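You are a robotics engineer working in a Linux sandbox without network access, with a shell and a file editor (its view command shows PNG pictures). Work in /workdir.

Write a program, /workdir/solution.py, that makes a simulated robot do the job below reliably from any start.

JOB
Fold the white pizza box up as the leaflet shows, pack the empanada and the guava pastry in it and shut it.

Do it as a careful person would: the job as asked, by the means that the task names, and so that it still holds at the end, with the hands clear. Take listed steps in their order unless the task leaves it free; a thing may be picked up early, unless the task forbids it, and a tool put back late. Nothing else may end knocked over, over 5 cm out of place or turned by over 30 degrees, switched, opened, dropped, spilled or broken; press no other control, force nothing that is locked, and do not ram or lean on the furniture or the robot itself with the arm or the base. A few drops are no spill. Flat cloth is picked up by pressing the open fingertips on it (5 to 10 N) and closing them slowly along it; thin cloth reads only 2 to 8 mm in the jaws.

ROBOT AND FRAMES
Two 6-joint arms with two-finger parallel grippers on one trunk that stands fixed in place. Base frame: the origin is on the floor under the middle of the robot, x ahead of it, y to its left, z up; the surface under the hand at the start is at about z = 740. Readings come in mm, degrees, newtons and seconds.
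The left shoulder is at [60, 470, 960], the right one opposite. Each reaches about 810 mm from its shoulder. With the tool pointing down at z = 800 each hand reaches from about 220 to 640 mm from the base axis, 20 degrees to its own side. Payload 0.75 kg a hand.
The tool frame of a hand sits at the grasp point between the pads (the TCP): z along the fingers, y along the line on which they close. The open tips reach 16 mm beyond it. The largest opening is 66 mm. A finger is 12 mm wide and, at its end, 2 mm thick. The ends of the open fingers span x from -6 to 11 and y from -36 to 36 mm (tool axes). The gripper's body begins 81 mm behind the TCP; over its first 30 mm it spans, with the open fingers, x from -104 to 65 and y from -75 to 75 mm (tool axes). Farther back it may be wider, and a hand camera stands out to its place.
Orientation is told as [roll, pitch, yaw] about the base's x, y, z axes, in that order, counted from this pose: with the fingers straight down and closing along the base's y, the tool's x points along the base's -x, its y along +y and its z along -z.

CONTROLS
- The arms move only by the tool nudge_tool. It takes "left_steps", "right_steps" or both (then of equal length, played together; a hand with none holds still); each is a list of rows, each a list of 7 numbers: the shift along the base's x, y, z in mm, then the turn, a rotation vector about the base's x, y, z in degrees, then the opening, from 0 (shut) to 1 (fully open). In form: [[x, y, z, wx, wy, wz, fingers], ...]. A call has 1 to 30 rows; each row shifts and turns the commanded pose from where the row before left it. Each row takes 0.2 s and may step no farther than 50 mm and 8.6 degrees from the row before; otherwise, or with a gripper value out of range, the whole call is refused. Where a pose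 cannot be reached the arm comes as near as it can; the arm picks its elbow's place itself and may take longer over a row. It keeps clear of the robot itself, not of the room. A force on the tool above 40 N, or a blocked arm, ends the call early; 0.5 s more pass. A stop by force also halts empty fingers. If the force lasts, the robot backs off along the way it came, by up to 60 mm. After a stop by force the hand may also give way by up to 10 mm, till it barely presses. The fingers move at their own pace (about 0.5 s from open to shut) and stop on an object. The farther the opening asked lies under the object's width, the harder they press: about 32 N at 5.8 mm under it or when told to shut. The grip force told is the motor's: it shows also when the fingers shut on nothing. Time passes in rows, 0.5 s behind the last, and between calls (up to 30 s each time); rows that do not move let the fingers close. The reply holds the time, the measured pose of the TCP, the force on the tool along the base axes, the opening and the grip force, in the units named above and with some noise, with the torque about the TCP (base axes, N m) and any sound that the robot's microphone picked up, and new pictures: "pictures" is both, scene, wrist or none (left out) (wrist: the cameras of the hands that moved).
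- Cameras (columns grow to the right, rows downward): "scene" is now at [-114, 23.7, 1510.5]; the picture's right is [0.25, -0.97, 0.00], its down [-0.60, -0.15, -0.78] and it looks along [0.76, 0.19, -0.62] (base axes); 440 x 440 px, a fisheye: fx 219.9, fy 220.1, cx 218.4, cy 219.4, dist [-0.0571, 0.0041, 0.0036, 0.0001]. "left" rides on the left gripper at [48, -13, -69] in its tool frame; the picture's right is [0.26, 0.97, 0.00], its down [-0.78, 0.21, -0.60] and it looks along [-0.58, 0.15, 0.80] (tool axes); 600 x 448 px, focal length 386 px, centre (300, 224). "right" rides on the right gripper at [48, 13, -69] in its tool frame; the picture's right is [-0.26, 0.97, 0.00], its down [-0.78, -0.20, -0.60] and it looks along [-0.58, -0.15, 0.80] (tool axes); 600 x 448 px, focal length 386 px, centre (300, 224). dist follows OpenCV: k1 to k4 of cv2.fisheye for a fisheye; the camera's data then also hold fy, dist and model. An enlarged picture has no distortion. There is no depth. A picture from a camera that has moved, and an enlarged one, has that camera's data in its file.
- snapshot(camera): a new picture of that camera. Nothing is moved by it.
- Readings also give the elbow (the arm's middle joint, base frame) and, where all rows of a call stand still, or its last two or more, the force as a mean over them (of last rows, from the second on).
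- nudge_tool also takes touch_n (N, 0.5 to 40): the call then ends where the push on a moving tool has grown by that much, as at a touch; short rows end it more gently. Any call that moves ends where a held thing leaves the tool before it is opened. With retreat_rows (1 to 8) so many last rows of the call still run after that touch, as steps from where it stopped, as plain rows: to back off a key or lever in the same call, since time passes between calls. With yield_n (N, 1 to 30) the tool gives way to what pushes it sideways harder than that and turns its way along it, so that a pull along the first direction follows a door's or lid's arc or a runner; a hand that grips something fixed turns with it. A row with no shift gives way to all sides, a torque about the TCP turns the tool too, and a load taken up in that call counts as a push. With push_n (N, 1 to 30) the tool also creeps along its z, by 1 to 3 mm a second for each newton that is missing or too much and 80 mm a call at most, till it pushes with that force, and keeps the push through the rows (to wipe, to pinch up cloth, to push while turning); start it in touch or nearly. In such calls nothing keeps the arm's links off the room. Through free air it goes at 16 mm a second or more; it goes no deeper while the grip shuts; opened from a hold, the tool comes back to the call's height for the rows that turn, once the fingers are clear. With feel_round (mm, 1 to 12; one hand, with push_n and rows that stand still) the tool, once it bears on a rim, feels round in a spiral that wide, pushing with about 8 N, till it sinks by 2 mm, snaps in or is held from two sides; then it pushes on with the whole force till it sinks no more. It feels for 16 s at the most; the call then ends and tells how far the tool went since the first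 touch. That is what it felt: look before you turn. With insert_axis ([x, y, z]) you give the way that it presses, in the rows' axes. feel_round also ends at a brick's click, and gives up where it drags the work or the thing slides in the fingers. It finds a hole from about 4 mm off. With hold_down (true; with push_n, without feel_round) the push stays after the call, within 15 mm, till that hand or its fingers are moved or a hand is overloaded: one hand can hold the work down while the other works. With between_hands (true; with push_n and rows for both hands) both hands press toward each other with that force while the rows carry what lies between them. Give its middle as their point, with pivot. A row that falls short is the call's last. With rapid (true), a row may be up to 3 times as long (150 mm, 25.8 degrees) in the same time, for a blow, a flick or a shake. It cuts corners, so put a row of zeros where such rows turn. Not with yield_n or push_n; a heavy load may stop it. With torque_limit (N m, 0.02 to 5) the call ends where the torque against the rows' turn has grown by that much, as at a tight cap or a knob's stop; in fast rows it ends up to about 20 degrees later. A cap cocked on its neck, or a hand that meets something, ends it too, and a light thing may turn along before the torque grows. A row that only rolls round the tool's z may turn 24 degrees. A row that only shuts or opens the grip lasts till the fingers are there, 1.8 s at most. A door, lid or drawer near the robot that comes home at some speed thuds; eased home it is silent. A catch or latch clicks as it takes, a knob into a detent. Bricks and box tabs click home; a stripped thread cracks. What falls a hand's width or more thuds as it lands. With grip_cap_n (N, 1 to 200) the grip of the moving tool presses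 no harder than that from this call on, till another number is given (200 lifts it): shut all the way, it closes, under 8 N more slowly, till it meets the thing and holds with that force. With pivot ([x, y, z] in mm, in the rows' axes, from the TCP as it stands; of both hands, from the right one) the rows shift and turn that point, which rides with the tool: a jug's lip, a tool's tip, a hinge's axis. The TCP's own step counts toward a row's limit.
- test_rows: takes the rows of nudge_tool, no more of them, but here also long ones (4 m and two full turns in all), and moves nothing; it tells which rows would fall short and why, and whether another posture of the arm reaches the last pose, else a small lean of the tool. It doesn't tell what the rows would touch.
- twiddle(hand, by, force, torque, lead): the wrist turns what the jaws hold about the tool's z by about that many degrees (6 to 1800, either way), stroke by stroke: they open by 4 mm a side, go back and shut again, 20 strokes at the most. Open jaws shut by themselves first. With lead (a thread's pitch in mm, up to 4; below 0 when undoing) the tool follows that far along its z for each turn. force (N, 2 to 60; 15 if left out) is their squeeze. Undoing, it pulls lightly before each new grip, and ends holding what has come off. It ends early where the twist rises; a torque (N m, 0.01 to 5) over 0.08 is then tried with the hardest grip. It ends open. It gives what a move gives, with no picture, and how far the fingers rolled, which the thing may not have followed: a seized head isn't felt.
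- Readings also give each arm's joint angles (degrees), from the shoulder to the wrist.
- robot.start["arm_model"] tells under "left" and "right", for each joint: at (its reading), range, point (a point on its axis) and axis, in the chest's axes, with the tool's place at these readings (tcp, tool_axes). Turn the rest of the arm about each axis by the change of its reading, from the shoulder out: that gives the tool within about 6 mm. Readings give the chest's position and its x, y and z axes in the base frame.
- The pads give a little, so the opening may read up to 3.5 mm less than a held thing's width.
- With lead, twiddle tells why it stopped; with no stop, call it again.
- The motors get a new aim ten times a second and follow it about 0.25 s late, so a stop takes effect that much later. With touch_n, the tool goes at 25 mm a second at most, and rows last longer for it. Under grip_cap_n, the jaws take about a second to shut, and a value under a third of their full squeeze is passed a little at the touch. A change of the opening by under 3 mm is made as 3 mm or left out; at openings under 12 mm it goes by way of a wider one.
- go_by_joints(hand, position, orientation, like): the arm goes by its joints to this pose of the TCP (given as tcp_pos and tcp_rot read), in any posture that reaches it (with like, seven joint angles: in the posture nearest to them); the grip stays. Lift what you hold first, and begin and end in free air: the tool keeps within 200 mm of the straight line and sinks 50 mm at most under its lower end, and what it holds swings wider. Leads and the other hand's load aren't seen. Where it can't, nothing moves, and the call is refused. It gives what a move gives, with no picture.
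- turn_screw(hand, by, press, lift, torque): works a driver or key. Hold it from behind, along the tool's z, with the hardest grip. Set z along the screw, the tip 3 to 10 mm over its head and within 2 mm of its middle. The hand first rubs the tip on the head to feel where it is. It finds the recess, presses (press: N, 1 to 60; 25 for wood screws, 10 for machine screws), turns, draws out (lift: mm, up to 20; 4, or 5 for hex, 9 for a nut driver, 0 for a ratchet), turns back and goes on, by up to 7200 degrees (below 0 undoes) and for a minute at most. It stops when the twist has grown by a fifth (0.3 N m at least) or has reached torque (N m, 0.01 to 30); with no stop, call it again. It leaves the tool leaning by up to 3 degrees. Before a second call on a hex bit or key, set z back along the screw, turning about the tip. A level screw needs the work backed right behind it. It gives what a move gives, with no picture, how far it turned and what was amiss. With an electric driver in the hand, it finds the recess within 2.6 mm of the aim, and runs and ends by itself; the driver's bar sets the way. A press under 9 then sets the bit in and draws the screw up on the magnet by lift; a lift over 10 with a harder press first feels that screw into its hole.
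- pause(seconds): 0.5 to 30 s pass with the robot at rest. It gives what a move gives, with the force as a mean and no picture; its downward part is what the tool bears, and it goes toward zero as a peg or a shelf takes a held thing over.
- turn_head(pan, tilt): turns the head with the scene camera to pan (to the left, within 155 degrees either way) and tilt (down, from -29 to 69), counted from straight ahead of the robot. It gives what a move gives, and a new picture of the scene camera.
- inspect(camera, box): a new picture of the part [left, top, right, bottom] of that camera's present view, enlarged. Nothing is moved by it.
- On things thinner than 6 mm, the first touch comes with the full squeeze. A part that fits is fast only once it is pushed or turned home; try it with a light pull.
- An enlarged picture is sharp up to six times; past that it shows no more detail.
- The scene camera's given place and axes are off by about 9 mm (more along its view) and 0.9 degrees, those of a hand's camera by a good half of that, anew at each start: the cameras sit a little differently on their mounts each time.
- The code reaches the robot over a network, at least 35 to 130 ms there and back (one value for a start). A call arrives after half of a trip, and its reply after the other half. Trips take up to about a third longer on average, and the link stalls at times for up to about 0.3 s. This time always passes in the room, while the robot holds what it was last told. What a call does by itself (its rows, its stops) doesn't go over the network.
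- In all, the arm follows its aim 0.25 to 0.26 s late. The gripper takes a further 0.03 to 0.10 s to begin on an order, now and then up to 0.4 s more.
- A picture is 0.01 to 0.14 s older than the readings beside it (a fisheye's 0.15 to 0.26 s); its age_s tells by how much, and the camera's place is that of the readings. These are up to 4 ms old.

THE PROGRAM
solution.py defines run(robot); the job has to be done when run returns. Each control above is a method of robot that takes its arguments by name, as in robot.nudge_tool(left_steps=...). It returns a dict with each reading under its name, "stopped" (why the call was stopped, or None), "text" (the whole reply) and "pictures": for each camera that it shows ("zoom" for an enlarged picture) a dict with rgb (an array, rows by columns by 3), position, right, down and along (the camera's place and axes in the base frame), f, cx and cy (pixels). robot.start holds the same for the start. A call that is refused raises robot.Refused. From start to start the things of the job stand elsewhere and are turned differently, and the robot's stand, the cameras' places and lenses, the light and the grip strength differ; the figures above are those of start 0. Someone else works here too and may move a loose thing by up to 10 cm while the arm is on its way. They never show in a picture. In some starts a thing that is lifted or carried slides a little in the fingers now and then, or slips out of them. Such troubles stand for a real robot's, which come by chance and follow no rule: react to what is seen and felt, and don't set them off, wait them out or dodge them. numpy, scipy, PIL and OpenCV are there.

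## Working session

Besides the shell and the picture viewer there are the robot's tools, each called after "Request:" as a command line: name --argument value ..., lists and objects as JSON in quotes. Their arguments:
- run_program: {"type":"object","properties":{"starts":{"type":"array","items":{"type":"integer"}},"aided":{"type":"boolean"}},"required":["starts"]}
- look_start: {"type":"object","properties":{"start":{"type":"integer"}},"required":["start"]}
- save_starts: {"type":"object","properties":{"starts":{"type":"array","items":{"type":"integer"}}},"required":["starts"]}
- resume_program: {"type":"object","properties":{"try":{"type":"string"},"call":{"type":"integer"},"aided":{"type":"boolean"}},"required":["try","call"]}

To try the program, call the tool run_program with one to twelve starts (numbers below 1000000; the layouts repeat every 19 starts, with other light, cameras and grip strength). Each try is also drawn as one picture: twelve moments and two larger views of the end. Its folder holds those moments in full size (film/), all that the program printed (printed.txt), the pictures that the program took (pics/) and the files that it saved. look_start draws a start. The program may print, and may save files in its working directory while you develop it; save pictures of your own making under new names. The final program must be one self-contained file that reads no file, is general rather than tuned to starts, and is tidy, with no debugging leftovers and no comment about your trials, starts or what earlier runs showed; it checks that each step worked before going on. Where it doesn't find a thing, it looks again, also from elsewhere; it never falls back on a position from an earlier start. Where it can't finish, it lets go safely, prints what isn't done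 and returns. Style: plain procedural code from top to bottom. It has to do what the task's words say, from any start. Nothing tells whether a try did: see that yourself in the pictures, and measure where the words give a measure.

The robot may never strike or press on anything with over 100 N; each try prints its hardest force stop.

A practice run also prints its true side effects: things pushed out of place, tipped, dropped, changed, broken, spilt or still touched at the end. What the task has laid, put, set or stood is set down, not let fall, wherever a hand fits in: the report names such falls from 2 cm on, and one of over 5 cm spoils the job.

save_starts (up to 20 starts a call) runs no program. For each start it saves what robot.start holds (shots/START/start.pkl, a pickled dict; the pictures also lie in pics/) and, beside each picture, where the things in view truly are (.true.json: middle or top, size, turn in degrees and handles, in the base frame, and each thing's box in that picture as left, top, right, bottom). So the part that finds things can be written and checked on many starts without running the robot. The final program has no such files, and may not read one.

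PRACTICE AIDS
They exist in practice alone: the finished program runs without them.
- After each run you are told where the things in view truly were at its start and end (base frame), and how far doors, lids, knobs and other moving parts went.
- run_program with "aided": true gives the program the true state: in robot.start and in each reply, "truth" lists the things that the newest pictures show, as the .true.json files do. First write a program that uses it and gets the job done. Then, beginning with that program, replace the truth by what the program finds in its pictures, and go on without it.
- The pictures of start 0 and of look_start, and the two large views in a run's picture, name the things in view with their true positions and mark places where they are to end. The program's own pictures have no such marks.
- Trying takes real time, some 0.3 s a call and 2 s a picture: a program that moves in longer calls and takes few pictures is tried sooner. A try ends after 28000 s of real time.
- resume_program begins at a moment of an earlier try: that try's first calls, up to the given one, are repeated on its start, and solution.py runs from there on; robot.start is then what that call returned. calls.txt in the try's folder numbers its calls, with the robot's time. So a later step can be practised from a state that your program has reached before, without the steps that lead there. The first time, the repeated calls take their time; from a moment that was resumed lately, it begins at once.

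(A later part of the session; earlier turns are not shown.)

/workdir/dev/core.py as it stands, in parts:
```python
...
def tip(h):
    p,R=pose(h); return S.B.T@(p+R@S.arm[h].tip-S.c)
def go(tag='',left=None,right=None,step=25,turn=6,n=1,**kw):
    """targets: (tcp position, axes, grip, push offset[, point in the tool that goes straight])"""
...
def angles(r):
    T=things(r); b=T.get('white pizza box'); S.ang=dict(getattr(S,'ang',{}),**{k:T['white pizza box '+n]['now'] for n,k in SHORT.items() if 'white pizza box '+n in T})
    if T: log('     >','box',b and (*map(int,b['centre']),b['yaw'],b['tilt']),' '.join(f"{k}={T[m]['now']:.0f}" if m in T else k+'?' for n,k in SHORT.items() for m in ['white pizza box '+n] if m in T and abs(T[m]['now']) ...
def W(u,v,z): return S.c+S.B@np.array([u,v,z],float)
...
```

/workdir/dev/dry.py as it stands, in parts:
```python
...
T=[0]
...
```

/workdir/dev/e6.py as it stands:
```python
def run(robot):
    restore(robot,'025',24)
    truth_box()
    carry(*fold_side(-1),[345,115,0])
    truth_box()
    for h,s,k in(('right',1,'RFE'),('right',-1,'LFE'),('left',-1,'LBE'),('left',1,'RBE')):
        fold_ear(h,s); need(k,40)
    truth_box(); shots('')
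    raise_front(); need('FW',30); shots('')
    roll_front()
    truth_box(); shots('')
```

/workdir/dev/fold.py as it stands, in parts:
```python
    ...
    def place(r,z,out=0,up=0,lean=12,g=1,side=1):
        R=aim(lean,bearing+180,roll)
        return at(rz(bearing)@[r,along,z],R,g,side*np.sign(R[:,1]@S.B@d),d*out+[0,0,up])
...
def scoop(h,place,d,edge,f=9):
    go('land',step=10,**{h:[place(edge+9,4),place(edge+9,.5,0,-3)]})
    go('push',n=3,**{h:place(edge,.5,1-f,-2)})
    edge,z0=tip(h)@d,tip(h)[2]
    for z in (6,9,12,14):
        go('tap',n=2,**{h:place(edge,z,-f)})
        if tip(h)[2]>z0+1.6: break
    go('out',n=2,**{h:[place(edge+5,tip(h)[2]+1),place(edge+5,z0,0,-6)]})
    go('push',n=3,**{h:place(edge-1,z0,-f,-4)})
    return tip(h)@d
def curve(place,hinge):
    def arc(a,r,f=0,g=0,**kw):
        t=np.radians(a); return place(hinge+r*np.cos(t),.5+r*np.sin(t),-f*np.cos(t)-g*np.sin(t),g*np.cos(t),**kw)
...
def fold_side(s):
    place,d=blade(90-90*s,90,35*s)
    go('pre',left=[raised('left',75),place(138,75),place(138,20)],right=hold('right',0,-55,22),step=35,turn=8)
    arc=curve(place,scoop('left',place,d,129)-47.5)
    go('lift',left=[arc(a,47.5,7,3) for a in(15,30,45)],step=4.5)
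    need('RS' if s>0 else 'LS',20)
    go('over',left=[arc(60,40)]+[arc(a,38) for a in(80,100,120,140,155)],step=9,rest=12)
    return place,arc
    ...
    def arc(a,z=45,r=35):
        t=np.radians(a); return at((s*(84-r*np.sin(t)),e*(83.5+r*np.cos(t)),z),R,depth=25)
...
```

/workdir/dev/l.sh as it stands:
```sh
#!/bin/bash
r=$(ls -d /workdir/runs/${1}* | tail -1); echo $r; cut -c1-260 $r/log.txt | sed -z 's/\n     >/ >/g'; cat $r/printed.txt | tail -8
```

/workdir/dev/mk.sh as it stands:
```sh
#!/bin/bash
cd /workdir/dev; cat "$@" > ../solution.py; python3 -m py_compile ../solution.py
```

```bash
cd /workdir/runs; for r in 011 012 013 014 015 016 017 018 019 020; do echo == $r; ls $r*/log.txt >/dev/null 2>&1 && cut -c1-170 $r*/log.txt | sed -z 's/\n     >/ >/g' | cut -c1-190 | head -24; done | head -170
```

```text
== 011
   text: ["left hand out of reach, approached as far as the arm can: row 3 (row 3: the arm would meet the robot's body; short by 4.0 mm and 1.0 degrees)"]
9 dn l at [-76.7   0.6   7. ] err [-0.7  0.6  4.1] F [ 2.9 -1.6  4.1] w 65.9 reach 350  > 9 box ([366.0, 150.0, 741.0], -13.0, 0) LID? FLAP? RW?
10 close l at [-76.1   0.3   7.2] err [-0.1  0.3  4.3] F [-5.3  4.2  3.1] w 45.1 reach 354  > 10 box ([366.0, 150.0, 741.0], -13.0, 0) LID? FLAP? RW?
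11 rot12 l at [-77.7   0.8   6.4] err [-1.7  0.8  2.9] F [-7.5  4.   2.4] w 38.9 reach 394  > 11 box ([366.0, 150.0, 741.0], -13.0, 0) LID? FLAP? RW?
12 rot28 l at [-77.6   1.1   6.7] err [-1.6  1.1  3.2] F [-8.8  4.   2.1] w 38.9 reach 443  > 12 box ([366.0, 150.0, 741.0], -13.0, 0) LID? FLAP? RW?
13 rot45 l at [-79.1   1.7   7.2] err [-3.1  1.7  3.7] F [-10.2   5.2   3.5] w 38.9 reach 490  > 13 box ([366.0, 150.0, 741.0], -13.0, 0) LID? FLAP? RW? > 14 box ([366.0, 150.0, 741.0], -13.
15 open l at [-80.7   1.7   4.4] err [-4.7  1.7  0.9] F [11.4 -5.  -5.5] w 65.9 reach 487  > 15 box ([365.0, 151.0, 741.0], -13.0, 0) LID? FLAP? RW?
16 up l at [-62.9   2.2  73.5] err [-2.9  2.2  3.5] F [-2.5  1.  -5.8] w 65.9 reach 500  > 16 box ([365.0, 151.0, 741.0], -13.0, 0) LID? FLAP? RW? > 17 box ([365.0, 151.0, 741.0], -13.0, 0) 
== 012
9 pre l at [77.6  1.6 24.9] err [ 1.6  1.6 -0.1] F [-13.1   6.2   2.1] w 65.9 reach 543 
10 dn l at [77.4  1.1  3. ] err [1.4 1.1 0.1] F [-2.6  3.1 13.9] w 64.8 reach 542  > 10 box ([366.0, 150.0, 741.0], -13.0, 0) LBE? LID? FLAP? LW?
11 close l at [80.9 -0.1  3.3] err [ 4.9 -0.1  0.4] F [10.8 -4.2  0.7] w 44.0 reach 539  > 11 box ([367.0, 149.0, 741.0], -13.0, 0) RS=1 LID? FLAP? LW?
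12 rot12 l at [80.  -0.1  2. ] err [ 4.  -0.1 -1.5] F [11.4 -4.2  1.3] w 38.6 reach 489  > 12 box ([366.0, 149.0, 741.0], -13.0, 0) LID? FLAP? LW?
13 rot28 l at [78.6 -0.8  0.7] err [ 2.6 -0.8 -2.8] F [ 7.7 -5.2 -0.7] w 38.6 reach 440  > 13 box ([366.0, 149.0, 741.0], -13.0, 0) LID? FLAP? LW?
14 rot45 l at [76.9 -0.8 -0.8] err [ 0.9 -0.8 -4.3] F [ 2.1 -0.2  2.4] w 38.9 reach 397  > 14 box ([367.0, 149.0, 741.0], -13.0, 0) LID? FLAP? LW?
15 open l at [79.1 -2.   2.4] err [ 3.1 -2.  -1.1] F [-4.1  2.2 -3.5] w 65.9 reach 400  > 15 box ([367.0, 148.0, 741.0], -12.0, 0) LID? FLAP? LW?
16 up l at [60.6 -0.8 67.7] err [ 0.6 -0.8 -2.3] F [ 7.3 -4.9 -5.4] w 65.9 reach 385  > 16 box ([367.0, 148.0, 741.0], -12.0, 0) LID? FLAP? LW?
== 013
9 pre l at [136.   71.3  24.7] err [ 0.   1.3 -0.3] F [-15.2   4.6   1.7] w 65.9 reach 548 
9 pre r at [  0.8 -45.9  29. ] err [0.8 4.1 4. ] F [ -3.5 -11.9   4.1] w 65.9 reach 542  > 9 box ([366.0, 150.0, 741.0], -13.0, 0) FLAP? LW?
10 hold l at [135.8  70.4   0.4] err [-0.2  0.4 -0.1] F [-8.5  5.3  7.5] w 65.6 reach 549 
10 hold r at [  3.4 -36.3  19.2] err [ 3.4 13.7 14.2] F [ -5.2 -19.3  25.2] w 65.6 reach 545  > 10 box ([372.0, 162.0, 741.0], -13.0, 0) FW=0.4 FLAP? LW?
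SAVED b call 10
11 push l at [123.4  77.9   0.7] err [-5.6  7.9  0.2] F [22.2 -2.3 -2.9] w 65.9 reach 531  > 11 box ([367.0, 166.0, 741.0], -9.0, 0) FW=0.4 FLAP? LW?
12 flick l at [90.4 69.5 34.5] err [-14.6  -0.5  -7.5] F [11.4 -3.5 -3.3] w 65.9 reach 508  > 12 box ([360.0, 167.0, 742.0], -6.0, 0) LS=0.2 RS=0.9 LFE=0.4 RFE=0.3 FW=0.4 FLAP? LW?
13 up l at [123.   70.2  91.3] err [ 3.   0.2 11.3] F [-12.2   2.7  -0.1] w 65.9 reach 538  > 13 box ([360.0, 167.0, 742.0], -6.0, 0) LS=0.2 RS=0.9 LFE=0.4 RFE=0.3 FW=0.4 FLAP? LW?
14 wait l at [121.3  70.8  81. ] err [1.3 0.8 1. ] F [ 7.9 -2.1  0.9] w 65.9 reach 539  > 14 box ([360.0, 167.0, 742.0], -6.0, 0) LS=0.2 RS=0.9 LFE=0.4 RFE=0.3 FW=0.4 FLAP? LW?
== 014
9 pre l at [ 1.2 -0.5 24.5] err [ 1.2 -0.5 -0.5] F [-8.5  4.4  2.1] w 65.9 reach 421 
9 pre r at [   0.8 -194.3   25.5] err [0.8 0.7 0.5] F [0.6 1.6 4.4] w 65.9 reach 448  > 9 box ([366.0, 150.0, 741.0], -13.0, 0) FLAP? LW? RW?
10 hold l at [ 2.3 -1.7  4. ] err [ 2.3 -1.7  1. ] F [-13.5  11.4  27.2] w 65.3 reach 420 
10 hold r at [  -0.4 -196.3   -1.1] err [-0.4 -1.3 -1.9] F [ -2.9 -10.4   8. ] w 65.9 reach 447  > 10 box ([370.0, 147.0, 741.0], -13.0, 0) RS=0.2 LBE=0.2 FW=0.2 FLAP? LW? RW?
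SAVED b call 10
   text: ['stops so far: 1, the hardest at 40 N', 'stopped in row 3 (right hand): the force on the tool passed its limit at 40 N (the readings are from after the stop); t
11 push l at [ 4.7 -2.5  4.3] err [0. 0. 0.] F [-0.9 -0.4  3.1] w 65.9 reach 422 stopped in row 3 (right hand): the force on the tool passed its limit at 40 N (the readin
11 push r at [   2.5 -186.9   -1.1] err [0. 0. 0.] F [1.3 3.  6.7] w 65.9 reach 463 stopped in row 3 (right hand): the force on the tool passed its limit at 40 N (the rea > 11 box ([372.0, 1
   text: ['stops so far: 1, the hardest at 40 N']
12 z1 r at [   4.3 -178.4    2.9] err [4.3 7.6 1.9] F [-0.1 -8.1 -4.1] w 65.9 reach 464  > 12 box ([374.0, 155.0, 741.0], -12.0, 0) RS=0.2 LBE=0.3 RBE? FW=1.6 WT=0.7 IW=0.5 FLAP? RW?
   text: ['stops so far: 1, the hardest at 40 N']
13 z3 r at [   1.  -173.3    5.8] err [ 1.  12.7  2.8] F [ 0.6  0.5 -5.1] w 65.9 reach 466  > 13 box ([374.0, 160.0, 741.0], -12.0, 0) RS=0.2 LBE=0.3 RBE? FW=0.9 WT=1.0 IW=0.8 FLAP? LW?
   text: ['stops so far: 1, the hardest at 40 N']
14 z5 r at [   1.6 -171.4    8.5] err [ 1.6 14.6  3.5] F [ 0.5 -0.3 -6.7] w 65.9 reach 466  > 14 box ([374.0, 160.0, 741.0], -12.0, 0) RS=0.2 LBE=0.3 RBE? FW=0.9 WT=1.0 IW=0.8 FLAP? LW?
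   text: ['stops so far: 1, the hardest at 40 N']
15 z7 r at [   2.1 -171.3   11.5] err [ 2.1 14.7  4.5] F [-0.4 -0.7 -5.8] w 65.9 reach 468  > 15 box ([374.0, 160.0, 741.0], -12.0, 0) RS=0.2 LBE=0.3 RBE? FW=0.9 WT=1.0 IW=0.8 FLAP? LW?
   text: ['stops so far: 1, the hardest at 40 N']
16 z7 r at [   2.2 -171.    11.8] err [ 2.2 15.   4.8] F [-0.7  0.4 -3.4] w 65.9 reach 468  > 16 box ([374.0, 160.0, 741.0], -12.0, 0) RS=0.2 LBE=0.3 RBE? FW=0.9 WT=1.0 IW=0.8 FLAP? RW?
   text: ['stops so far: 1, the hardest at 40 N']
17 z7 r at [   2.  -169.8   12.3] err [ 2.  16.2  5.3] F [-0.3 -2.3 -2.6] w 65.9 reach 468  > 17 box ([374.0, 160.0, 741.0], -12.0, 0) RS=0.2 LBE=0.3 RBE? FW=0.9 WT=1.0 IW=0.8 FLAP? RW?
   text: ['stops so far: 1, the hardest at 40 N']
18 z7 r at [   2.3 -169.2   12.7] err [ 2.3 16.8  5.7] F [-0.   0.6 -3.1] w 65.9 reach 468  > 18 box ([374.0, 160.0, 741.0], -12.0, 0) RS=0.2 LBE=0.3 RBE? FW=0.9 WT=1.0 IW=0.8 FLAP? RW?
   text: ['stops so far: 1, the hardest at 40 N']
19 z9 r at [   2.5 -170.1   13.6] err [ 2.5 15.9  4.6] F [ 0.4 -0.6 -4.9] w 65.9 reach 469  > 19 box ([374.0, 160.0, 741.0], -12.0, 0) RS=0.2 LBE=0.3 RBE? FW=0.9 WT=1.0 IW=0.8 FLAP? RW?
== 015
9 pre l at [137.6  10.7  25. ] err [-0.4  0.7 -0. ] F [-14.7   6.6   1.7] w 65.9 reach 572  > 9 box ([366.0, 150.0, 741.0], -13.0, 0) LBE? LID? FLAP? LW?
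10 pre r at [-40.5 -26.8  28.2] err [-0.5  3.2  3.2] F [-1.9 -9.   2.6] w 65.9 reach 559  > 10 box ([366.0, 150.0, 741.0], -13.0, 0) LID? FLAP? LW?
11 hold l at [137.   10.5   0.7] err [-1.   0.5  0.2] F [-8.5  4.3  7.8] w 65.6 reach 573 
11 hold r at [-40.7 -30.6   3.6] err [-0.7 -0.6 -0.9] F [-0.5 -3.4  8. ] w 65.9 reach 559  > 11 box ([366.0, 150.0, 741.0], -13.0, 0) FLAP? LW?
SAVED b call 11
12 push l at [128.4   8.4   0.5] err [-0.6 -1.6  0. ] F [27.6 -4.7 -1.2] w 65.9 reach 566 
12 push r at [-25.5 -33.6   4.2] err [14.5 -3.6 -0.3] F [-5.7  1.3  7.7] w 65.9 reach 559  > 12 box ([365.0, 150.0, 741.0], -13.0, 0) LS=0.2 RBE=0.2 RFE=0.2 FW=0.2 FLAP? LW?
13 z0 l at [128.1   8.5   0.5] err [-0.9 -1.5  0. ] F [26.6 -6.  -0.5] w 65.9 reach 565  > 13 box ([364.0, 150.0, 741.0], -13.0, 0) LS=0.2 RBE=0.2 RFE=0.2 FW=0.2 FLAP? LW?
14 z2 l at [127.2   8.7   1. ] err [-1.8 -1.3 -1. ] F [18.3 -1.6 -4.6] w 65.9 reach 565  > 14 box ([364.0, 150.0, 741.0], -12.0, 0) LS=0.2 RS=0.2 RBE=0.2 RFE=0.2 FW=0.2 FLAP? LW?
15 z4 l at [126.1   9.1   1.1] err [-2.9 -0.9 -2.9] F [16.4 -1.4 -5.3] w 65.9 reach 565  > 15 box ([362.0, 150.0, 741.0], -12.0, 0) LS=0.2 RS=0.5 RBE=0.2 RFE=0.2 FW=0.2 FLAP? LW?
16 z4 l at [125.8   9.    1.2] err [-3.2 -1.  -2.8] F [21.5 -3.6 -3.6] w 65.9 reach 565  > 16 box ([362.0, 150.0, 741.0], -12.0, 0) LS=0.2 RS=0.6 RBE=0.2 RFE=0.2 FW=0.2 FLAP? LW?
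17 z4 l at [125.6   8.9   1.2] err [-3.4 -1.1 -2.8] F [ 8.3  2.8 -2.9] w 65.9 reach 565  > 17 box ([362.0, 150.0, 741.0], -12.0, 0) LS=0.2 RS=0.7 RBE=0.2 RFE=0.2 FW=0.2 FLAP? LW?
18 z6 l at [125.5   9.    3. ] err [-3.5 -1.  -3. ] F [23.  -5.3 -4.1] w 65.9 reach 566  > 18 box ([362.0, 150.0, 741.0], -12.0, 0) LS=0.2 RS=2.3 RBE=0.2 RFE=0.2 FW=0.2 FLAP? LW?
19 z8 l at [125.3   9.    3.1] err [-3.7 -1.  -4.9] F [15.4 -1.7 -7.1] w 65.9 reach 565  > 19 box ([361.0, 150.0, 741.0], -12.0, 0) LS=0.2 RS=2.3 RBE=0.2 RFE=0.2 FW=0.2 FLAP? LW?
20 z10 l at [125.    8.9   3.8] err [-4.  -1.1 -6.2] F [15.  -1.7 -7.3] w 65.9 reach 565  > 20 box ([361.0, 150.0, 742.0], -12.0, 0) LS=0.2 RS=3.5 RBE=0.2 RFE=0.2 FW=0.2 FLAP? LW?
21 out l at [137.2  10.7   0.7] err [-0.8  0.7  0.2] F [-8.4  3.7  8.2] w 65.3 reach 573 
21 out r at [-29.1 -34.1   3.7] err [10.9 -4.1 -0.8] F [ 2.4 -1.9  5.8] w 65.6 reach 558  > 21 box ([356.0, 152.0, 741.0], -12.0, 0) LS=0.2 RS=1.0 RBE=0.2 RFE=0.2 FLAP? LW?
22 push l at [123.2   3.6   0.6] err [-5.8 -6.4  0.1] F [23.8 -4.8 -0.6] w 65.9 reach 565 
22 push r at [-22.7 -34.9   4.2] err [17.3 -4.9 -0.3] F [-3.8  1.2  6.5] w 65.9 reach 558  > 22 box ([359.0, 151.0, 741.0], -12.0, 0) LS=0.2 RS=0.9 RBE=0.2 RFE=0.2 FW=0.2 FLAP? LW?
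23 a0 l at [123.1   3.6   0.6] err [-5.9 -6.4  0.1] F [ 3.2  2.6 -1.6] w 65.9 reach 565  > 23 box ([359.0, 151.0, 741.0], -12.0, 0) LS=0.2 RS=0.9 RBE=0.2 RFE=0.2 FW=0.2 FLAP? LW?
24 a3 l at [121.8   3.7   1.1] err [-7.2 -6.3 -1.9] F [ 7.3  1.  -3.6] w 65.9 reach 564  > 24 box ([358.0, 151.0, 741.0], -12.0, 0) LS=0.2 RS=1.2 RBE=0.2 RFE=0.2 FW=0.2 FLAP? LW?
25 a6 l at [121.3   3.9   1.3] err [-7.4 -6.1 -4.1] F [16.3 -4.6 -4.7] w 65.9 reach 565  > 25 box ([358.0, 151.0, 741.0], -12.0, 0) LS=0.2 RS=1.5 RBE=0.2 RFE=0.2 FW=0.2 FLAP? LW?
26 a10 l at [119.3   5.9   1.9] err [-9.  -4.1 -6.8] F [22.  -6.  -5.3] w 65.9 reach 563  > 26 box ([356.0, 152.0, 741.0], -11.0, 0) LS=0.2 RS=2.1 RBE=0.2 RFE=0.2 FW=0.2 FLAP? LW?
27 a15 l at [118.5   6.5   3.4] err [-8.8 -3.5 -9.4] F [22.8 -5.5 -8.2] w 65.9 reach 563  > 27 box ([355.0, 152.0, 742.0], -11.0, 0) LS=0.2 RS=3.7 RBE=0.2 RFE=0.2 FW=0.2 FLAP? LW?
== 016
9 pre l at [138.5  30.   24.8] err [ 0.5  0.  -0.2] F [-15.3   5.9   1.9] w 65.9 reach 559  > 9 box ([366.0, 150.0, 741.0], -13.0, 0) LBE? FLAP? LW?
10 pre r at [ -9.6 -53.8  28.1] err [0.4 1.2 3.1] F [ -4.4 -12.3   2.6] w 65.9 reach 535  > 10 box ([366.0, 150.0, 741.0], -13.0, 0) FLAP? LW?
11 hold l at [137.6  31.5   0.3] err [-0.4  1.5 -0.2] F [ 6.1 -0.9 10.9] w 65.1 reach 558 
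11 hold r at [-11.  -56.1   3.5] err [-1.  -1.1  0. ] F [ 3.2 13.9 10.3] w 65.9 reach 535  > 11 box ([366.0, 150.0, 741.0], -13.0, 0) FLAP? LW?
12 push l at [127.6  29.    0.6] err [-1.4 -1.   0.1] F [23.9 -3.  -2. ] w 65.9 reach 550  > 12 box ([364.0, 150.0, 741.0], -12.0, 0) FLAP? LW?
13 a5 l at [126.8  29.5   0.8] err [-0.6  0.5 -3.9] F [19.6 -2.5 -4.9] w 65.9 reach 549  > 13 box ([364.0, 151.0, 741.0], -12.0, 0) FLAP? LW?
14 a15 l at [123.1  31.1   7.4] err [-2.9  2.1 -5.4] F [22.  -2.6 -7.7] w 65.9 reach 547  > 14 box ([361.0, 151.0, 741.0], -11.0, 0) RS=8.2 FLAP? LW?
15 a30 l at [108.2  19.4  16.2] err [-12.9  -9.5  -8.1] F [14.6 -6.9 -6. ] w 65.9 reach 542  > 15 box ([360.0, 152.0, 741.0], -11.0, 0) FLAP? LW?
16 a45 l at [101.3  20.2  26.8] err [-12.3  -8.8  -7.3] F [16.  -6.3 -4.3] w 65.9 reach 535  > 16 box ([360.0, 152.0, 741.0], -11.0, 0) FLAP? LW?
17 a60 l at [95.  26.  30.4] err [-6.  -3.  -6.5] F [15.1 -6.4 -4.3] w 65.9 reach 525  > 17 box ([360.0, 152.0, 741.0], -11.0, 0) FLAP? LW?
18 out l at [117.3  27.   19.3] err [-0.9 -2.   1.1] F [-15.2   6.7   1.5] w 65.9 reach 541  > 18 box ([360.0, 152.0, 741.0], -11.0, 0) FLAP? LW?
19 a90 l at [73.  25.1 31.6] err [-7.1 -3.9 -6.9] F [14.7 -6.2 -3.3] w 65.9 reach 506  > 19 box ([360.0, 152.0, 741.0], -11.0, 0) FLAP? LW?
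20 out l at [104.   26.2  27.3] err [-2.9 -2.8 -0.1] F [-9.6  3.2  1.1] w 65.9 reach 531  > 20 box ([360.0, 152.0, 741.0], -11.0, 0) FLAP? LW?
21 a105 l at [63.2 25.9 30.4] err [-7.  -3.  -6.8] F [13.6 -6.1 -3.6] w 65.9 reach 497  > 21 box ([360.0, 152.0, 741.0], -11.0, 0) FLAP? LW?
22 out l at [95.6 26.1 32.6] err [-3.5 -2.9 -0.8] F [-13.5   4.8   2.7] w 65.9 reach 524  > 22 box ([360.0, 152.0, 741.0], -11.0, 0) FLAP? LW?
23 a115 l at [56.8 26.3 27.3] err [-7.2 -2.7 -7.7] F [13.5 -6.6 -3.3] w 65.9 reach 491  > 23 box ([360.0, 152.0, 741.0], -11.0, 0) FLAP? LW?
24 out l at [88.7 25.8 34.8] err [-4.3 -3.2 -1.4] F [-13.2   5.9   1.2] w 65.9 reach 518  > 24 box ([360.0, 152.0, 741.0], -11.0, 0) FLAP? LW?
25 a125 l at [54.9 27.  26.5] err [-6.2 -2.  -6.9] F [12.9 -4.8 -5.2] w 65.9 reach 489  > 25 box ([360.0, 152.0, 741.0], -11.0, 0) FLAP? LW?
26 out l at [82.4 25.5 36.1] err [-4.3 -3.4 -1.8] F [-11.7   5.5   2.3] w 65.9 reach 512  > 26 box ([360.0, 152.0, 741.0], -11.0, 0) FLAP? LW?
27 wait l at [94.  27.5 32.7] err [-5.1 -1.5 -0.7] F [-11.2   5.5   2.6] w 65.9 reach 522  > 27 box ([360.0, 152.0, 741.0], -11.0, 0) FLAP? LW?
== 017
9 pre l at [137.3  30.3  25. ] err [-0.7  0.3  0. ] F [-13.6   5.8   1.6] w 65.9 reach 557  > 9 box ([366.0, 150.0, 741.0], -13.0, 0) LBE? FLAP? LW?
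10 pre r at [-10.1 -54.   28.1] err [-0.1  1.   3.1] F [ -3.9 -11.4   2. ] w 65.9 reach 534  > 10 box ([366.0, 150.0, 741.0], -13.0, 0) FLAP? LW?
11 hold l at [137.1  31.1   0.5] err [-0.9  1.1  0. ] F [-11.5   4.9   7.7] w 65.9 reach 557 
11 hold r at [-10.4 -56.1   3.5] err [-0.4 -1.1  0. ] F [ 4.2 16.3 11.6] w 65.9 reach 535  > 11 box ([366.0, 150.0, 741.0], -13.0, 0) FLAP? LW?
12 press30 r at [-10.8 -58.5   3.5] err [-0.8 -3.5 -0. ] F [-0.4  1.  15.5] w 65.9 reach 535  > 12 box ([365.0, 149.0, 741.0], -13.0, 0) FLAP? LW?
13 press40 r at [-10.8 -58.8   3.5] err [-0.8 -3.8 -0. ] F [ 3.6 16.3 17. ] w 65.9 reach 535  > 13 box ([365.0, 148.0, 741.0], -13.0, 0) FLAP? LW?
14 press30 r at [-10.7 -58.4   3.9] err [-0.7 -3.4  0.4] F [-1.1 -1.   5.5] w 65.9 reach 535  > 14 box ([365.0, 148.0, 741.0], -13.0, 0) FLAP? LW?
15 push l at [126.3  28.5   0.8] err [-2.7 -1.5  0.3] F [21.6 -4.1 -1.5] w 65.9 reach 549  > 15 box ([363.0, 149.0, 741.0], -12.0, 0) FLAP? LW?
16 tap l at [121.6  29.5   1.1] err [-7.4 -0.5 -4.9] F [13.3  1.  -4.2] w 65.9 reach 548  > 16 box ([358.0, 150.0, 742.0], -12.0, 0) RS=0.5 FLAP? LW?
17 tap l at [119.8  28.7   2. ] err [-9.2 -1.3 -6. ] F [ 5.3  3.2 -6. ] w 65.9 reach 549  > 17 box ([357.0, 150.0, 742.0], -12.0, 0) RS=1.0 FLAP? LW?
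18 tap l at [119.1  28.2   2.2] err [-9.9 -1.8 -7.8] F [ 4.5  2.1 -6.1] w 65.9 reach 549  > 18 box ([356.0, 150.0, 741.0], -12.0, 0) RS=1.4 FLAP? LW?
19 tap l at [118.3  28.3   2.9] err [-10.7  -1.7  -9.1] F [ 7.3  1.7 -5.9] w 65.9 reach 548  > 19 box ([355.0, 150.0, 742.0], -11.0, 0) RS=2.0 FLAP? LW?
20 out l at [131.5  30.3   4.5] err [2.2 0.3 0.6] F [-9.   3.8  3.1] w 65.9 reach 551  > 20 box ([355.0, 150.0, 741.0], -11.0, 0) RS=1.2 FLAP? LW?
21 push l at [120.3  25.9   0.6] err [-6.  -4.1  0.1] F [16.  -3.8 -0.5] w 65.9 reach 547  > 21 box ([355.0, 150.0, 741.0], -11.0, 0) RS=1.2 FLAP? LW?
22 a15 l at [112.6  29.7   4.6] err [-6.1 -0.3 -8.2] F [20.2 -3.  -6.7] w 65.9 reach 540  > 22 box ([351.0, 152.0, 742.0], -10.0, 0) RS=5.2 FLAP? LW?
23 a30 l at [107.6  32.6  13.9] err [ -6.4   2.6 -10.3] F [20.1 -2.5 -8.6] w 65.9 reach 535  > 23 box ([348.0, 153.0, 743.0], -8.0, 1) LS=0.3 RS=14.4 LFE=0.6 BW=-1.0 FW=0.7 FLAP? LW?
24 a45 l at [102.9  33.6  24.5] err [-3.5  3.6 -9.5] F [21.  -2.4 -8.2] w 65.9 reach 530  > 24 box ([347.0, 154.0, 744.0], -8.0, 1) LS=0.4 RS=26.4 LFE=1.0 BW=-1.4 FW=1.1 LID=-0.5 FLAP? LW?
25 a60 l at [94.2 38.4 28.3] err [ 1.4  8.4 -6.9] F [18.5 -2.3 -5.9] w 65.9 reach 518  > 25 box ([342.0, 155.0, 744.0], -6.0, 1) LS=0.4 RS=31.4 LFE=1.0 BW=-1.4 FW=1.1 LID=-0.5 FLAP? LW?
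26 out l at [109.9  30.8  17. ] err [ 0.8  0.8 -0.4] F [-14.2   4.4   2.1] w 65.9 reach 532  > 26 box ([342.0, 155.0, 742.0], -6.0, 0) LS=0.4 RS=9.8 LFE=1.1 BW=-0.2 FW=0.9 FLAP? LW?
27 a90 l at [67.1 27.6 32.4] err [-5.8 -2.4 -6.1] F [12.6 -5.6 -3.6] w 65.9 reach 499  > 27 box ([342.0, 155.0, 742.0], -6.0, 0) LS=0.4 RS=9.8 LFE=1.1 BW=-0.2 FW=0.9 FLAP? LW?
28 out l at [100.   30.8  26.6] err [ 0.3  0.8 -0.8] F [-12.9   5.4   2.4] w 65.9 reach 524  > 28 box ([342.0, 155.0, 742.0], -6.0, 0) LS=0.4 RS=9.8 LFE=1.1 FW=0.9 FLAP? LW?
29 a105 l at [57.6 27.8 30.7] err [-5.4 -2.2 -6.5] F [12.6 -5.4 -4. ] w 65.9 reach 490  > 29 box ([342.0, 155.0, 742.0], -6.0, 0) LS=0.4 RS=9.8 LFE=1.1 FW=0.9 FLAP? LW?
30 out l at [92.5 30.8 32.5] err [ 0.7  0.8 -1. ] F [-13.9   6.1   1.2] w 65.9 reach 517  > 30 box ([342.0, 155.0, 741.0], -6.0, 0) LS=0.4 RS=9.8 LFE=1.1 FW=0.9 FLAP? LW?
31 a115 l at [51.5 27.8 28.2] err [-5.3 -2.2 -6.7] F [11.3 -6.  -4.1] w 65.9 reach 485  > 31 box ([342.0, 155.0, 741.0], -6.0, 0) LS=0.4 RS=9.8 LFE=1.1 FW=0.9 FLAP? LW?
== 018
9 pre l at [  1.  381.2  58.6] err [ 1.   1.2 -1.4] F [-7.7 -4.   1.3] w 0.0 reach 408 
9 pre r at [171.7 -99.9  63. ] err [1.7 0.1 3. ] F [ -9.1 -15.6   2. ] w 0.0 reach 573 
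10 pre l at [ -0.9 380.6   8.3] err [-0.9  0.6 -1.7] F [3.  3.2 3.6] w 0.0 reach 403 
10 pre r at [ 170.2 -100.    10.1] err [ 0.2 -0.   0.1] F [ -7.1 -14.1   3.8] w 0.0 reach 573 
11 (0, 0, 0) l at [ -0.8 379.9   1. ] err [-0.8 -0.1 -0. ] F [-3.6 -1.6  9.2] w 0.0 reach 403 
11 (0, 0, 0) r at [171.1 -96.9   5.4] err [1.1 3.1 3.4] F [ -8.7 -13.    4. ] w 0.0 reach 574 
12 (0, 0, -5) l at [ -0.7 380.    0.9] err [-0.7  0.  -0.1] F [ 1.5  2.6 15.7] w 0.0 reach 402 
12 (0, 0, -5) r at [170.3 -99.9  -0.3] err [ 0.3  0.1 -2.3] F [4.2 7.9 6.6] w 0.0 reach 574 
13 (0, 0, -10) l at [ -0.6 380.1   0.6] err [-0.6  0.1 -0.4] F [ 2.7  2.7 21.3] w 0.0 reach 403 
13 (0, 0, -10) r at [170.5 -99.8  -0.5] err [ 0.5  0.2 -2.5] F [ 2.7  5.5 12.9] w 0.0 reach 573 
14 (0, 0, -15) l at [ -0.6 380.1   0.6] err [-0.6  0.1 -0.4] F [-3.3 -2.6 23. ] w 0.0 reach 402 
14 (0, 0, -15) r at [170.5 -99.7  -0.5] err [ 0.5  0.3 -2.5] F [ 6.9 10.9 17.4] w 0.0 reach 573 
15 (0, 0, -20) l at [ -0.5 380.3   0.2] err [-0.5  0.3 -0.8] F [ 0.9  0.5 26.2] w 0.0 reach 403 
15 (0, 0, -20) r at [170.5 -99.5  -0.6] err [ 0.5  0.5 -2.6] F [ 6.1 12.3 26.1] w 0.0 reach 573 
16 (0, 0, -25) l at [ -0.5 380.3   0.1] err [-0.5  0.3 -0.9] F [ 3.6  1.7 32.8] w 0.0 reach 403 
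16 (0, 0, -25) r at [170.6 -99.5  -0.6] err [ 0.6  0.5 -2.6] F [ 4.3  9.5 27.4] w 0.0 reach 573 
17 (0, 0, -20) l at [ -0.8 380.    0.7] err [-0.8 -0.  -0.3] F [ 1.4  0.7 13.7] w 0.0 reach 402 
17 (0, 0, -20) r at [170.4 -99.9  -0.4] err [ 0.4  0.1 -2.4] F [-6.  -8.8 11.3] w 0.0 reach 574 
18 (0, 0, -15) l at [ -0.7 380.    0.7] err [-0.7  0.  -0.3] F [-9.1 -3.   7.8] w 0.0 reach 402 
18 (0, 0, -15) r at [170.4 -99.8  -0.4] err [ 0.4  0.2 -2.4] F [ 3.6  5.8 10.4] w 0.0 reach 575 
19 (0, 0, -20) l at [ -0.4 380.3   0.2] err [-0.4  0.3 -0.8] F [-2.8 -1.6 26.5] w 0.0 reach 403 
19 (0, 0, -20) r at [170.5 -99.6  -0.7] err [ 0.5  0.4 -2.7] F [ 7.1 10.9 25.4] w 0.0 reach 574 
20 (5, 0, -20) l at [ -0.4 380.    0.6] err [-0.4 -0.  -0.4] F [-13.3  -4.2   9.7] w 0.0 reach 403 
20 (5, 0, -20) r at [170.6 -99.9  -0.6] err [ 0.6  0.1 -2.6] F [-7.8 -4.  18.3] w 0.0 reach 573 
== 019
9 pre l at 138.5,30.0,24.8 err 0.5,0.0,-0.2 F -15,6,2 w66 r559  > box (366, 150, 741, -13.0, 0) 
10 pre r at -9.6,-53.8,28.1 err 0.4,1.2,3.1 F -4,-12,3 w66 r535  > box (366, 150, 741, -13.0, 0) 
11 hold l at 138.0,31.6,-0.0 err -0.0,1.6,-0.5 F -8,5,12 w65 r558 
11 hold r at -10.6,-54.8,3.1 err -0.6,0.2,-0.4 F 0,2,22 w66 r535  > box (366, 150, 741, -13.0, 0) 
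12 push l at 130.1,30.1,0.4 err 1.1,0.1,-0.1 F 18,-3,1 w66 r550  > box (366, 150, 741, -13.0, 0) 
13 tap l at 127.9,31.8,1.0 err -1.1,1.8,-3.0 F 11,2,-4 w66 r550  > box (365, 151, 741, -12.0, 0) 
14 tap l at 127.7,31.9,1.1 err -1.3,1.9,-4.9 F 19,-4,-5 w66 r550  > box (365, 151, 741, -12.0, 0) RS=0.5
15 tap l at 127.5,32.1,1.3 err -1.5,2.1,-6.7 F 13,1,-5 w66 r550  > box (365, 152, 741, -12.0, 0) RS=0.7
16 tap l at 127.2,32.5,1.5 err -1.8,2.5,-8.5 F 16,-1,-7 w66 r550  > box (364, 152, 741, -12.0, 0) RS=1.1
17 tap l at 126.3,33.2,2.3 err -2.7,3.2,-9.7 F 10,2,-6 w66 r550  > box (364, 152, 741, -12.0, 0) RS=2.3
18 out l at 136.1,30.5,3.4 err 2.9,0.5,0.1 F -15,6,3 w66 r555  > box (364, 152, 741, -12.0, 0) RS=1.1
19 push l at 130.0,29.9,0.6 err -0.1,-0.1,0.1 F 19,-4,4 w66 r550  > box (364, 152, 741, -12.0, 0) RS=1.1
20 a15 l at 124.6,30.3,5.8 err -3.7,0.3,-7.0 F 17,-4,-8 w66 r549  > box (363, 153, 741, -11.0, 0) RS=7.2
21 a30 l at 121.2,32.5,14.0 err -2.5,2.5,-10.2 F 22,-4,-8 w66 r545  > box (361, 154, 741, -10.0, 0) RS=16.8
22 a45 l at 115.4,33.3,25.5 err -0.7,3.3,-8.6 F 21,-4,-5 w66 r540  > box (361, 154, 741, -10.0, 0) RS=32.6
23 a60 l at 107.4,33.2,35.4 err 4.9,3.2,0.2 F 22,-5,-2 w66 r528  > box (361, 154, 741, -10.0, 0) RS=47.3
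24 out l at 120.2,31.9,16.2 err 1.5,1.9,-1.2 F -14,6,1 w66 r541  > box (361, 154, 741, -10.0, 0) RS=20.8
25 a90 l at 83.6,31.2,35.8 err 1.1,1.2,-2.7 F 19,-4,-2 w66 r509  > box (361, 154, 741, -10.0, 0) RS=76.8
26 out l at 109.6,30.2,26.2 err 0.3,0.2,-1.2 F -14,6,2 w66 r533  > box (361, 154, 741, -10.0, 0) RS=42.0
27 a105 l at 74.4,30.0,35.8 err 1.7,-0.0,-1.4 F 13,-4,-3 w66 r500  > box (361, 154, 741, -10.0, 0) RS=90.7
```

```bash
cd /workdir/dev; python3 - <<'E'
s=open('fold.py').read()
s=s.replace("""    go('out',n=2,**{h:[place(edge+5,tip(h)[2]+1),place(edge+5,z0,0,-6)]})
    go('push',n=3,**{h:place(edge-1,z0,-f,-4)})""","""    edge=tip(h)@d
    go('out',n=2,**{h:[place(edge+6,tip(h)[2]+1),place(edge+6,z0,0,-6)]})
    go('push',n=4,**{h:place(edge-2.5,z0,-f,-5)})""")
open('fold.py','w').write(s)
E
./mk.sh core.py see.py cal.py fold.py e6.py
```

```text
(no output)
```

Request:
resume_program --try "025_start9" --call 24 --aided true

```text
start 9: the program crashed; ended at 60 s after 9 calls; force stops 0; side effects: takeout is still touched; picture: runs/028_start9/film.png
truly, at the start (base frame, mm): white pizza box middle [366.0, 150.0, 741.0], turned -13.0 degrees; empanada middle [306.0, -184.0, 755.0], turned -84.0 degrees; white pizza box inside top [367.0, 152.0, 743.0], turned -13.0 degrees; guava pastry middle [406.0, -183.0, 755.0], turned -94.0 degrees; small baking sheet middle [356.0, -184.0, 744.0], turned -90.0 degrees; white pizza box inner wall middle [330.0, -11.0, 741.0], turned to 0.0 degrees (shut 90.0, open 0.0); white pizza box wall top middle [336.0, 16.0, 741.0], turned to -0.0 degrees (shut 90.0, open 0.0); white pizza box front wall middle [342.0, 42.0, 741.0], turned to -0.0 degrees (shut 90.0, open 0.0); white pizza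 box right front ear middle [444.0, 17.0, 741.0], turned to -0.0 degrees (shut 90.0, open 0.0); white pizza box left side middle [263.0, 174.0, 741.0], turned to 0.0 degrees (shut 90.0, open 0.0); white pizza box left front ear middle [239.0, 64.0, 741.0], turned to -0.0 degrees (shut 90.0, open 0.0); white pizza box back wall middle [391.0, 258.0, 741.0], turned to -0.0 degrees (shut 90.0, open 0.0); white pizza box right side middle [469.0, 127.0, 741.0], turned to 0.0 degrees (shut 90.0, open 0.0); white pizza box left back ear middle [288.0, 281.0, 741.0], turned to 0.0 degrees (shut 90.0, open 0.0); white pizza box right back ear middle [494.0, 235.0, 741.0], turned to 0.0 degrees (shut 90.0, open 0.0); white pizza box lid middle [414.0, 361.0, 741.0], turned to 0.0 degrees (shut 90.0, open 0.0)
truly, at the end (base frame, mm): white pizza box middle [409.0, 150.0, 741.0], turned -2.0 degrees; empanada middle [306.0, -184.0, 755.0], turned -84.0 degrees; white pizza box inside top [409.0, 152.0, 743.0], turned -2.0 degrees; guava pastry middle [406.0, -183.0, 755.0], turned -94.0 degrees; white pizza box front wall middle [406.0, 39.0, 742.0], turned to 0.1 degrees (shut 90.0, open 0.0); white pizza box left side middle [304.0, 153.0, 741.0], turned to 0.0 degrees (shut 90.0, open 0.0); white pizza box wall top middle [405.0, 12.0, 742.0], turned to 0.8 degrees (shut 90.0, open 0.0); white pizza box right front ear middle [494.0, 35.0, 765.0], turned to -0.8 degrees (shut 90.0, open 0.0); white pizza box left back ear middle [307.0, 263.0, 742.0], turned to 0.3 degrees (shut 90.0, open 0.0); white pizza box inner wall middle [404.0, -15.0, 742.0], turned to -0.0 degrees (shut 90.0, open 0.0); white pizza box right side middle [497.0, 147.0, 765.0], turned to 75.3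 degrees (shut 90.0, open 0.0); white pizza box left front ear middle [300.0, 41.0, 742.0], turned to 0.0 degrees (shut 90.0, open 0.0); white pizza box back wall middle [413.0, 261.0, 741.0], turned to 0.0 degrees (shut 90.0, open 0.0); white pizza box right back ear middle [500.0, 257.0, 765.0], turned to -0.8 degrees (shut 90.0, open 0.0); white pizza box left lid wing middle [320.0, 372.0, 742.0], turned to 0.3 degrees (shut 90.0, open 0.0); white pizza box lid middle [416.0, 366.0, 741.0], turned to -0.0 degrees (shut 90.0, open 0.0)
truly, parts that move: white pizza box inner wall turns from 90 (shut) to 0 (open) degrees: 0 at the start, 0 to 0 on the way, -0 at the end; white pizza box wall top turns from 90 (shut) to 0 (open) degrees: -0 at the start, -0 to 0.8 on the way, 0.8 at the end; white pizza box front wall turns from 90 (shut) to 0 (open) degrees: -0 at the start, -0 to 0.1 on the way, 0.1 at the end; white pizza box right front ear turns from 90 (shut) to 0 (open) degrees: -0 at the start, -0.8 to -0 on the way, -0.8 at the end; white pizza box left side turns from 90 (shut) to 0 (open) degrees: 0 at the start, 0 to 4.8 on the way, 0 at the end; white pizza box left front ear turns from 90 (shut) to 0 (open) degrees: -0 at the start, -0 to -0 on the way, 0 at the end; white pizza box back wall turns from 90 (shut) to 0 (open) degrees: -0 at the start, -0.1 to 0.1 on the way, 0 at the end; white pizza box right side turns from 90 (shut) to 0 (open) degrees: 0 at the start, 0 to 75.5 on the way, 75.3 at the end
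Traceback (most recent call last):
  File "solution.py", line 401, in run
    carry(*fold_side(-1),[345,115,0])
           ~~~~~~~~~^^^^
  File "solution.py", line 356, in fold_side
    need('RS' if s>0 else 'LS',20)
    ~~~~^^^^^^^^^^^^^^^^^^^^^^^^^^
  File "solution.py", line 168, in need
    if not DRY and S.ang[k]<lo: shots(''); raise Exception(k+' failed')
                                           ^^^^^^^^^^^^^^^^^^^^^^^^^^^^
Exception: LS failed
```

```bash
cd /workdir/dev; ./l.sh
```

```text
/workdir/runs/028_start9
TRUE [399.6 151.4   0.1] 5
26 pre l at -135.6,33.5,23.0 err 2.4,-1.5,3.0 F 1,0,3 w66 r340 
26 pre r at -1.2,-56.1,1.4 err -1.2,-1.1,-1.5 F -10,-16,26 w0 r566  > box (405, 149, 741, 0.0, 0) RS=75
27 land l at -137.9,35.9,0.8 err 0.1,0.9,0.3 F 1,0,15 w66 r337  > box (405, 149, 741, 0.0, 0) RS=75
28 push l at -129.9,36.5,1.0 err -0.9,1.5,0.5 F -14,9,7 w66 r343  > box (405, 150, 741, -1.0, 0) RS=75
29 tap l at -127.8,37.5,4.8 err 2.1,2.5,-1.2 F -3,-3,-10 w66 r343  > box (407, 150, 741, -1.0, 0) LS=5 RS=75
30 out l at -134.3,36.7,0.9 err -0.5,1.7,-0.2 F 0,-1,16 w66 r340  > box (407, 150, 741, -1.0, 0) RS=75
31 push l at -127.7,36.3,0.7 err -2.4,1.3,-0.3 F -16,8,9 w66 r345  > box (407, 150, 741, -1.0, 0) RS=75
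32 lift l at -106.7,35.1,38.6 err 7.1,0.1,4.6 F -2,0,-6 w66 r355  > box (409, 150, 741, -2.0, 0) RS=75 > box (409, 150, 741, -2.0, 0) RS=75
           ~~~~~~~~~^^^^
  File "solution.py", line 356, in fold_side
    need('RS' if s>0 else 'LS',20)
    ~~~~^^^^^^^^^^^^^^^^^^^^^^^^^^
  File "solution.py", line 168, in need
    if not DRY and S.ang[k]<lo: shots(''); raise Exception(k+' failed')
                                           ^^^^^^^^^^^^^^^^^^^^^^^^^^^^
Exception: LS failed
```

```bash
cd /workdir/dev; python3 - <<'E'
s=open('fold.py').read()
s=s.replace("    return tip(h)@d\n","    return tip(h)@d-2.5\n")
s=s.replace("""    go('lift',left=[arc(a,47.5,7,3) for a in(15,30,45)],step=4.5)
""","""    go('lift',left=[arc(8,47.5,9,2),arc(16,47.5,9,3,lean=16)],step=3)
    go('lift',left=[arc(30,47,7,3,lean=20),arc(45,46,5,3,lean=20)],step=4.5)
""")
s=s.replace("go('over',left=[arc(60,40)]","go('over',left=[arc(60,40,lean=16)]")
open('fold.py','w').write(s)
s=open('core.py').read()
s=s.replace("abs(T[m]['now'])>1.5","abs(T[m]['now'])>.85").replace("{T[m]['now']:.0f}","{T[m]['now']:.{int(T[m]['now']<10)}f}")
open('core.py','w').write(s)
E
./mk.sh core.py see.py cal.py fold.py e6.py; python3 dry.py 515
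```

```text
  9.0 lift    n6   gap  42  | l r347 pl25 st180 lo86 q[ 56  22 123 -28  29 171]!
 10.8 lift    n6   gap  48  | l r339 pl25 st179 lo102 q[ 57  19 123 -34  31 175]!
 35.2 ear     n12  gap 103  | l r431 pl27 st44 lo75 q[ 51  24 125  26  18  27] | r r506 pl6! st81 lo89 q[65 36 98 27 31 43]
time 92.40000000000005
```

Request:
resume_program --try "025_start9" --call 24 --aided true

```text
start 9: the program crashed; ended at 61 s after 10 calls; force stops 0; side effects: takeout is still touched; picture: runs/029_start9/film.png
truly, at the start (base frame, mm): white pizza box middle [366.0, 150.0, 741.0], turned -13.0 degrees; empanada middle [306.0, -184.0, 755.0], turned -84.0 degrees; white pizza box inside top [367.0, 152.0, 743.0], turned -13.0 degrees; guava pastry middle [406.0, -183.0, 755.0], turned -94.0 degrees; small baking sheet middle [356.0, -184.0, 744.0], turned -90.0 degrees; white pizza box inner wall middle [330.0, -11.0, 741.0], turned to 0.0 degrees (shut 90.0, open 0.0); white pizza box wall top middle [336.0, 16.0, 741.0], turned to -0.0 degrees (shut 90.0, open 0.0); white pizza box front wall middle [342.0, 42.0, 741.0], turned to -0.0 degrees (shut 90.0, open 0.0); white pizza box right front ear middle [444.0, 17.0, 741.0], turned to -0.0 degrees (shut 90.0, open 0.0); white pizza box left side middle [263.0, 174.0, 741.0], turned to 0.0 degrees (shut 90.0, open 0.0); white pizza box left front ear middle [239.0, 64.0, 741.0], turned to -0.0 degrees (shut 90.0, open 0.0); white pizza box back wall middle [391.0, 258.0, 741.0], turned to -0.0 degrees (shut 90.0, open 0.0); white pizza box right side middle [469.0, 127.0, 741.0], turned to 0.0 degrees (shut 90.0, open 0.0); white pizza box left back ear middle [288.0, 281.0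, 741.0], turned to 0.0 degrees (shut 90.0, open 0.0); white pizza box right back ear middle [494.0, 235.0, 741.0], turned to 0.0 degrees (shut 90.0, open 0.0); white pizza box lid middle [414.0, 361.0, 741.0], turned to 0.0 degrees (shut 90.0, open 0.0)
truly, at the end (base frame, mm): white pizza box middle [412.0, 149.0, 741.0], turned -3.0 degrees; empanada middle [306.0, -184.0, 755.0], turned -84.0 degrees; white pizza box inside top [412.0, 151.0, 743.0], turned -3.0 degrees; guava pastry middle [406.0, -183.0, 755.0], turned -94.0 degrees; white pizza box front wall middle [407.0, 38.0, 742.0], turned to 0.0 degrees (shut 90.0, open 0.0); white pizza box wall top middle [406.0, 11.0, 742.0], turned to 0.8 degrees (shut 90.0, open 0.0); white pizza box left side middle [307.0, 154.0, 741.0], turned to 0.0 degrees (shut 90.0, open 0.0); white pizza box inner wall middle [404.0, -16.0, 742.0], turned to -0.0 degrees (shut 90.0, open 0.0); white pizza box left back ear middle [312.0, 264.0, 742.0], turned to 0.3 degrees (shut 90.0, open 0.0); white pizza box right side middle [500.0, 145.0, 765.0], turned to 75.3 degrees (shut 90.0, open 0.0); white pizza box left front ear middle [301.0, 42.0, 742.0], turned to 0.0 degrees (shut 90.0, open 0.0); white pizza box back wall middle [418.0, 260.0, 741.0], turned to 0.0 degrees (shut 90.0, open 0.0); white pizza box right back ear middle [505.0, 255.0, 765.0], turned to -0.8 degrees (shut 90.0, open 0.0); white pizza box left lid wing middle [327.0, 373.0, 742.0], turned to 0.3 degrees (shut 90.0, open 0.0); white pizza box lid middle [423.0, 365.0, 741.0], turned to -0.0 degrees (shut 90.0, open 0.0); white pizza box right lid wing middle [518.0, 364.0, 742.0], turned to 0.2 degrees (shut 90.0, open 0.0)
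truly, parts that move: white pizza box inner wall turns from 90 (shut) to 0 (open) degrees: 0 at the start, 0 to 0 on the way, -0 at the end; white pizza box wall top turns from 90 (shut) to 0 (open) degrees: -0 at the start, -0 to 0.8 on the way, 0.8 at the end; white pizza box front wall turns from 90 (shut) to 0 (open) degrees: -0 at the start, -0 to 0.1 on the way, 0 at the end; white pizza box right front ear turns from 90 (shut) to 0 (open) degrees: -0 at the start, -0 to -0 on the way, -0 at the end; white pizza box left side turns from 90 (shut) to 0 (open) degrees: 0 at the start, 0 to 5.2 on the way, 0 at the end; white pizza box left front ear turns from 90 (shut) to 0 (open) degrees: -0 at the start, -0 to -0 on the way, 0 at the end; white pizza box back wall turns from 90 (shut) to 0 (open) degrees: -0 at the start, -0.1 to 0.1 on the way, 0 at the end; white pizza box right side turns from 90 (shut) to 0 (open) degrees: 0 at the start, 0 to 75.5 on the way, 75.3 at the end
Traceback (most recent call last):
  File "solution.py", line 402, in run
    carry(*fold_side(-1),[345,115,0])
           ~~~~~~~~~^^^^
  File "solution.py", line 357, in fold_side
    need('RS' if s>0 else 'LS',20)
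    ~~~~^^^^^^^^^^^^^^^^^^^^^^^^^^
  File "solution.py", line 168, in need
    if not DRY and S.ang[k]<lo: shots(''); raise Exception(k+' failed')
                                           ^^^^^^^^^^^^^^^^^^^^^^^^^^^^
Exception: LS failed
```

```bash
cd /workdir/dev; ./l.sh
```

```text
/workdir/runs/029_start9
TRUE [399.6 151.4   0.1] 5
26 pre l at -135.6,33.5,23.0 err 2.4,-1.5,3.0 F 1,0,3 w66 r340 
26 pre r at -1.2,-56.1,1.4 err -1.2,-1.1,-1.5 F -10,-16,26 w0 r566  > box (405, 149, 741, 0.0, 0) RS=75
27 land l at -137.6,35.5,0.8 err 0.4,0.5,0.3 F 1,0,15 w66 r337  > box (405, 149, 741, 0.0, 0) RS=75
28 push l at -129.9,36.2,1.0 err -0.9,1.2,0.5 F -14,9,7 w66 r344  > box (405, 150, 741, 0.0, 0) RS=75
29 tap l at -127.8,37.0,5.4 err 2.1,2.0,-0.6 F -2,-3,-10 w66 r343  > box (407, 150, 741, -1.0, 0) LS=5.2 RS=75
30 out l at -134.3,36.1,0.8 err -0.5,1.1,-0.2 F 1,-0,16 w66 r340  > box (407, 150, 741, -1.0, 0) RS=75
31 push l at -127.6,35.7,0.8 err -2.3,0.7,-0.3 F -14,4,10 w66 r346  > box (407, 150, 741, -1.0, 0) RS=75
32 lift l at -114.3,33.2,19.6 err 9.0,-1.8,6.1 F 5,-8,-4 w66 r340  > box (412, 149, 741, -3.0, 0) RS=75
33 lift l at -104.6,34.0,38.3 err 5.6,-1.0,5.3 F -1,2,-7 w66 r340  > box (412, 149, 741, -3.0, 0) RS=75 > box (412, 149, 741, -3.0, 0) RS=75
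           ~~~~~~~~~^^^^
  File "solution.py", line 357, in fold_side
    need('RS' if s>0 else 'LS',20)
    ~~~~^^^^^^^^^^^^^^^^^^^^^^^^^^
  File "solution.py", line 168, in need
    if not DRY and S.ang[k]<lo: shots(''); raise Exception(k+' failed')
                                           ^^^^^^^^^^^^^^^^^^^^^^^^^^^^
Exception: LS failed
```

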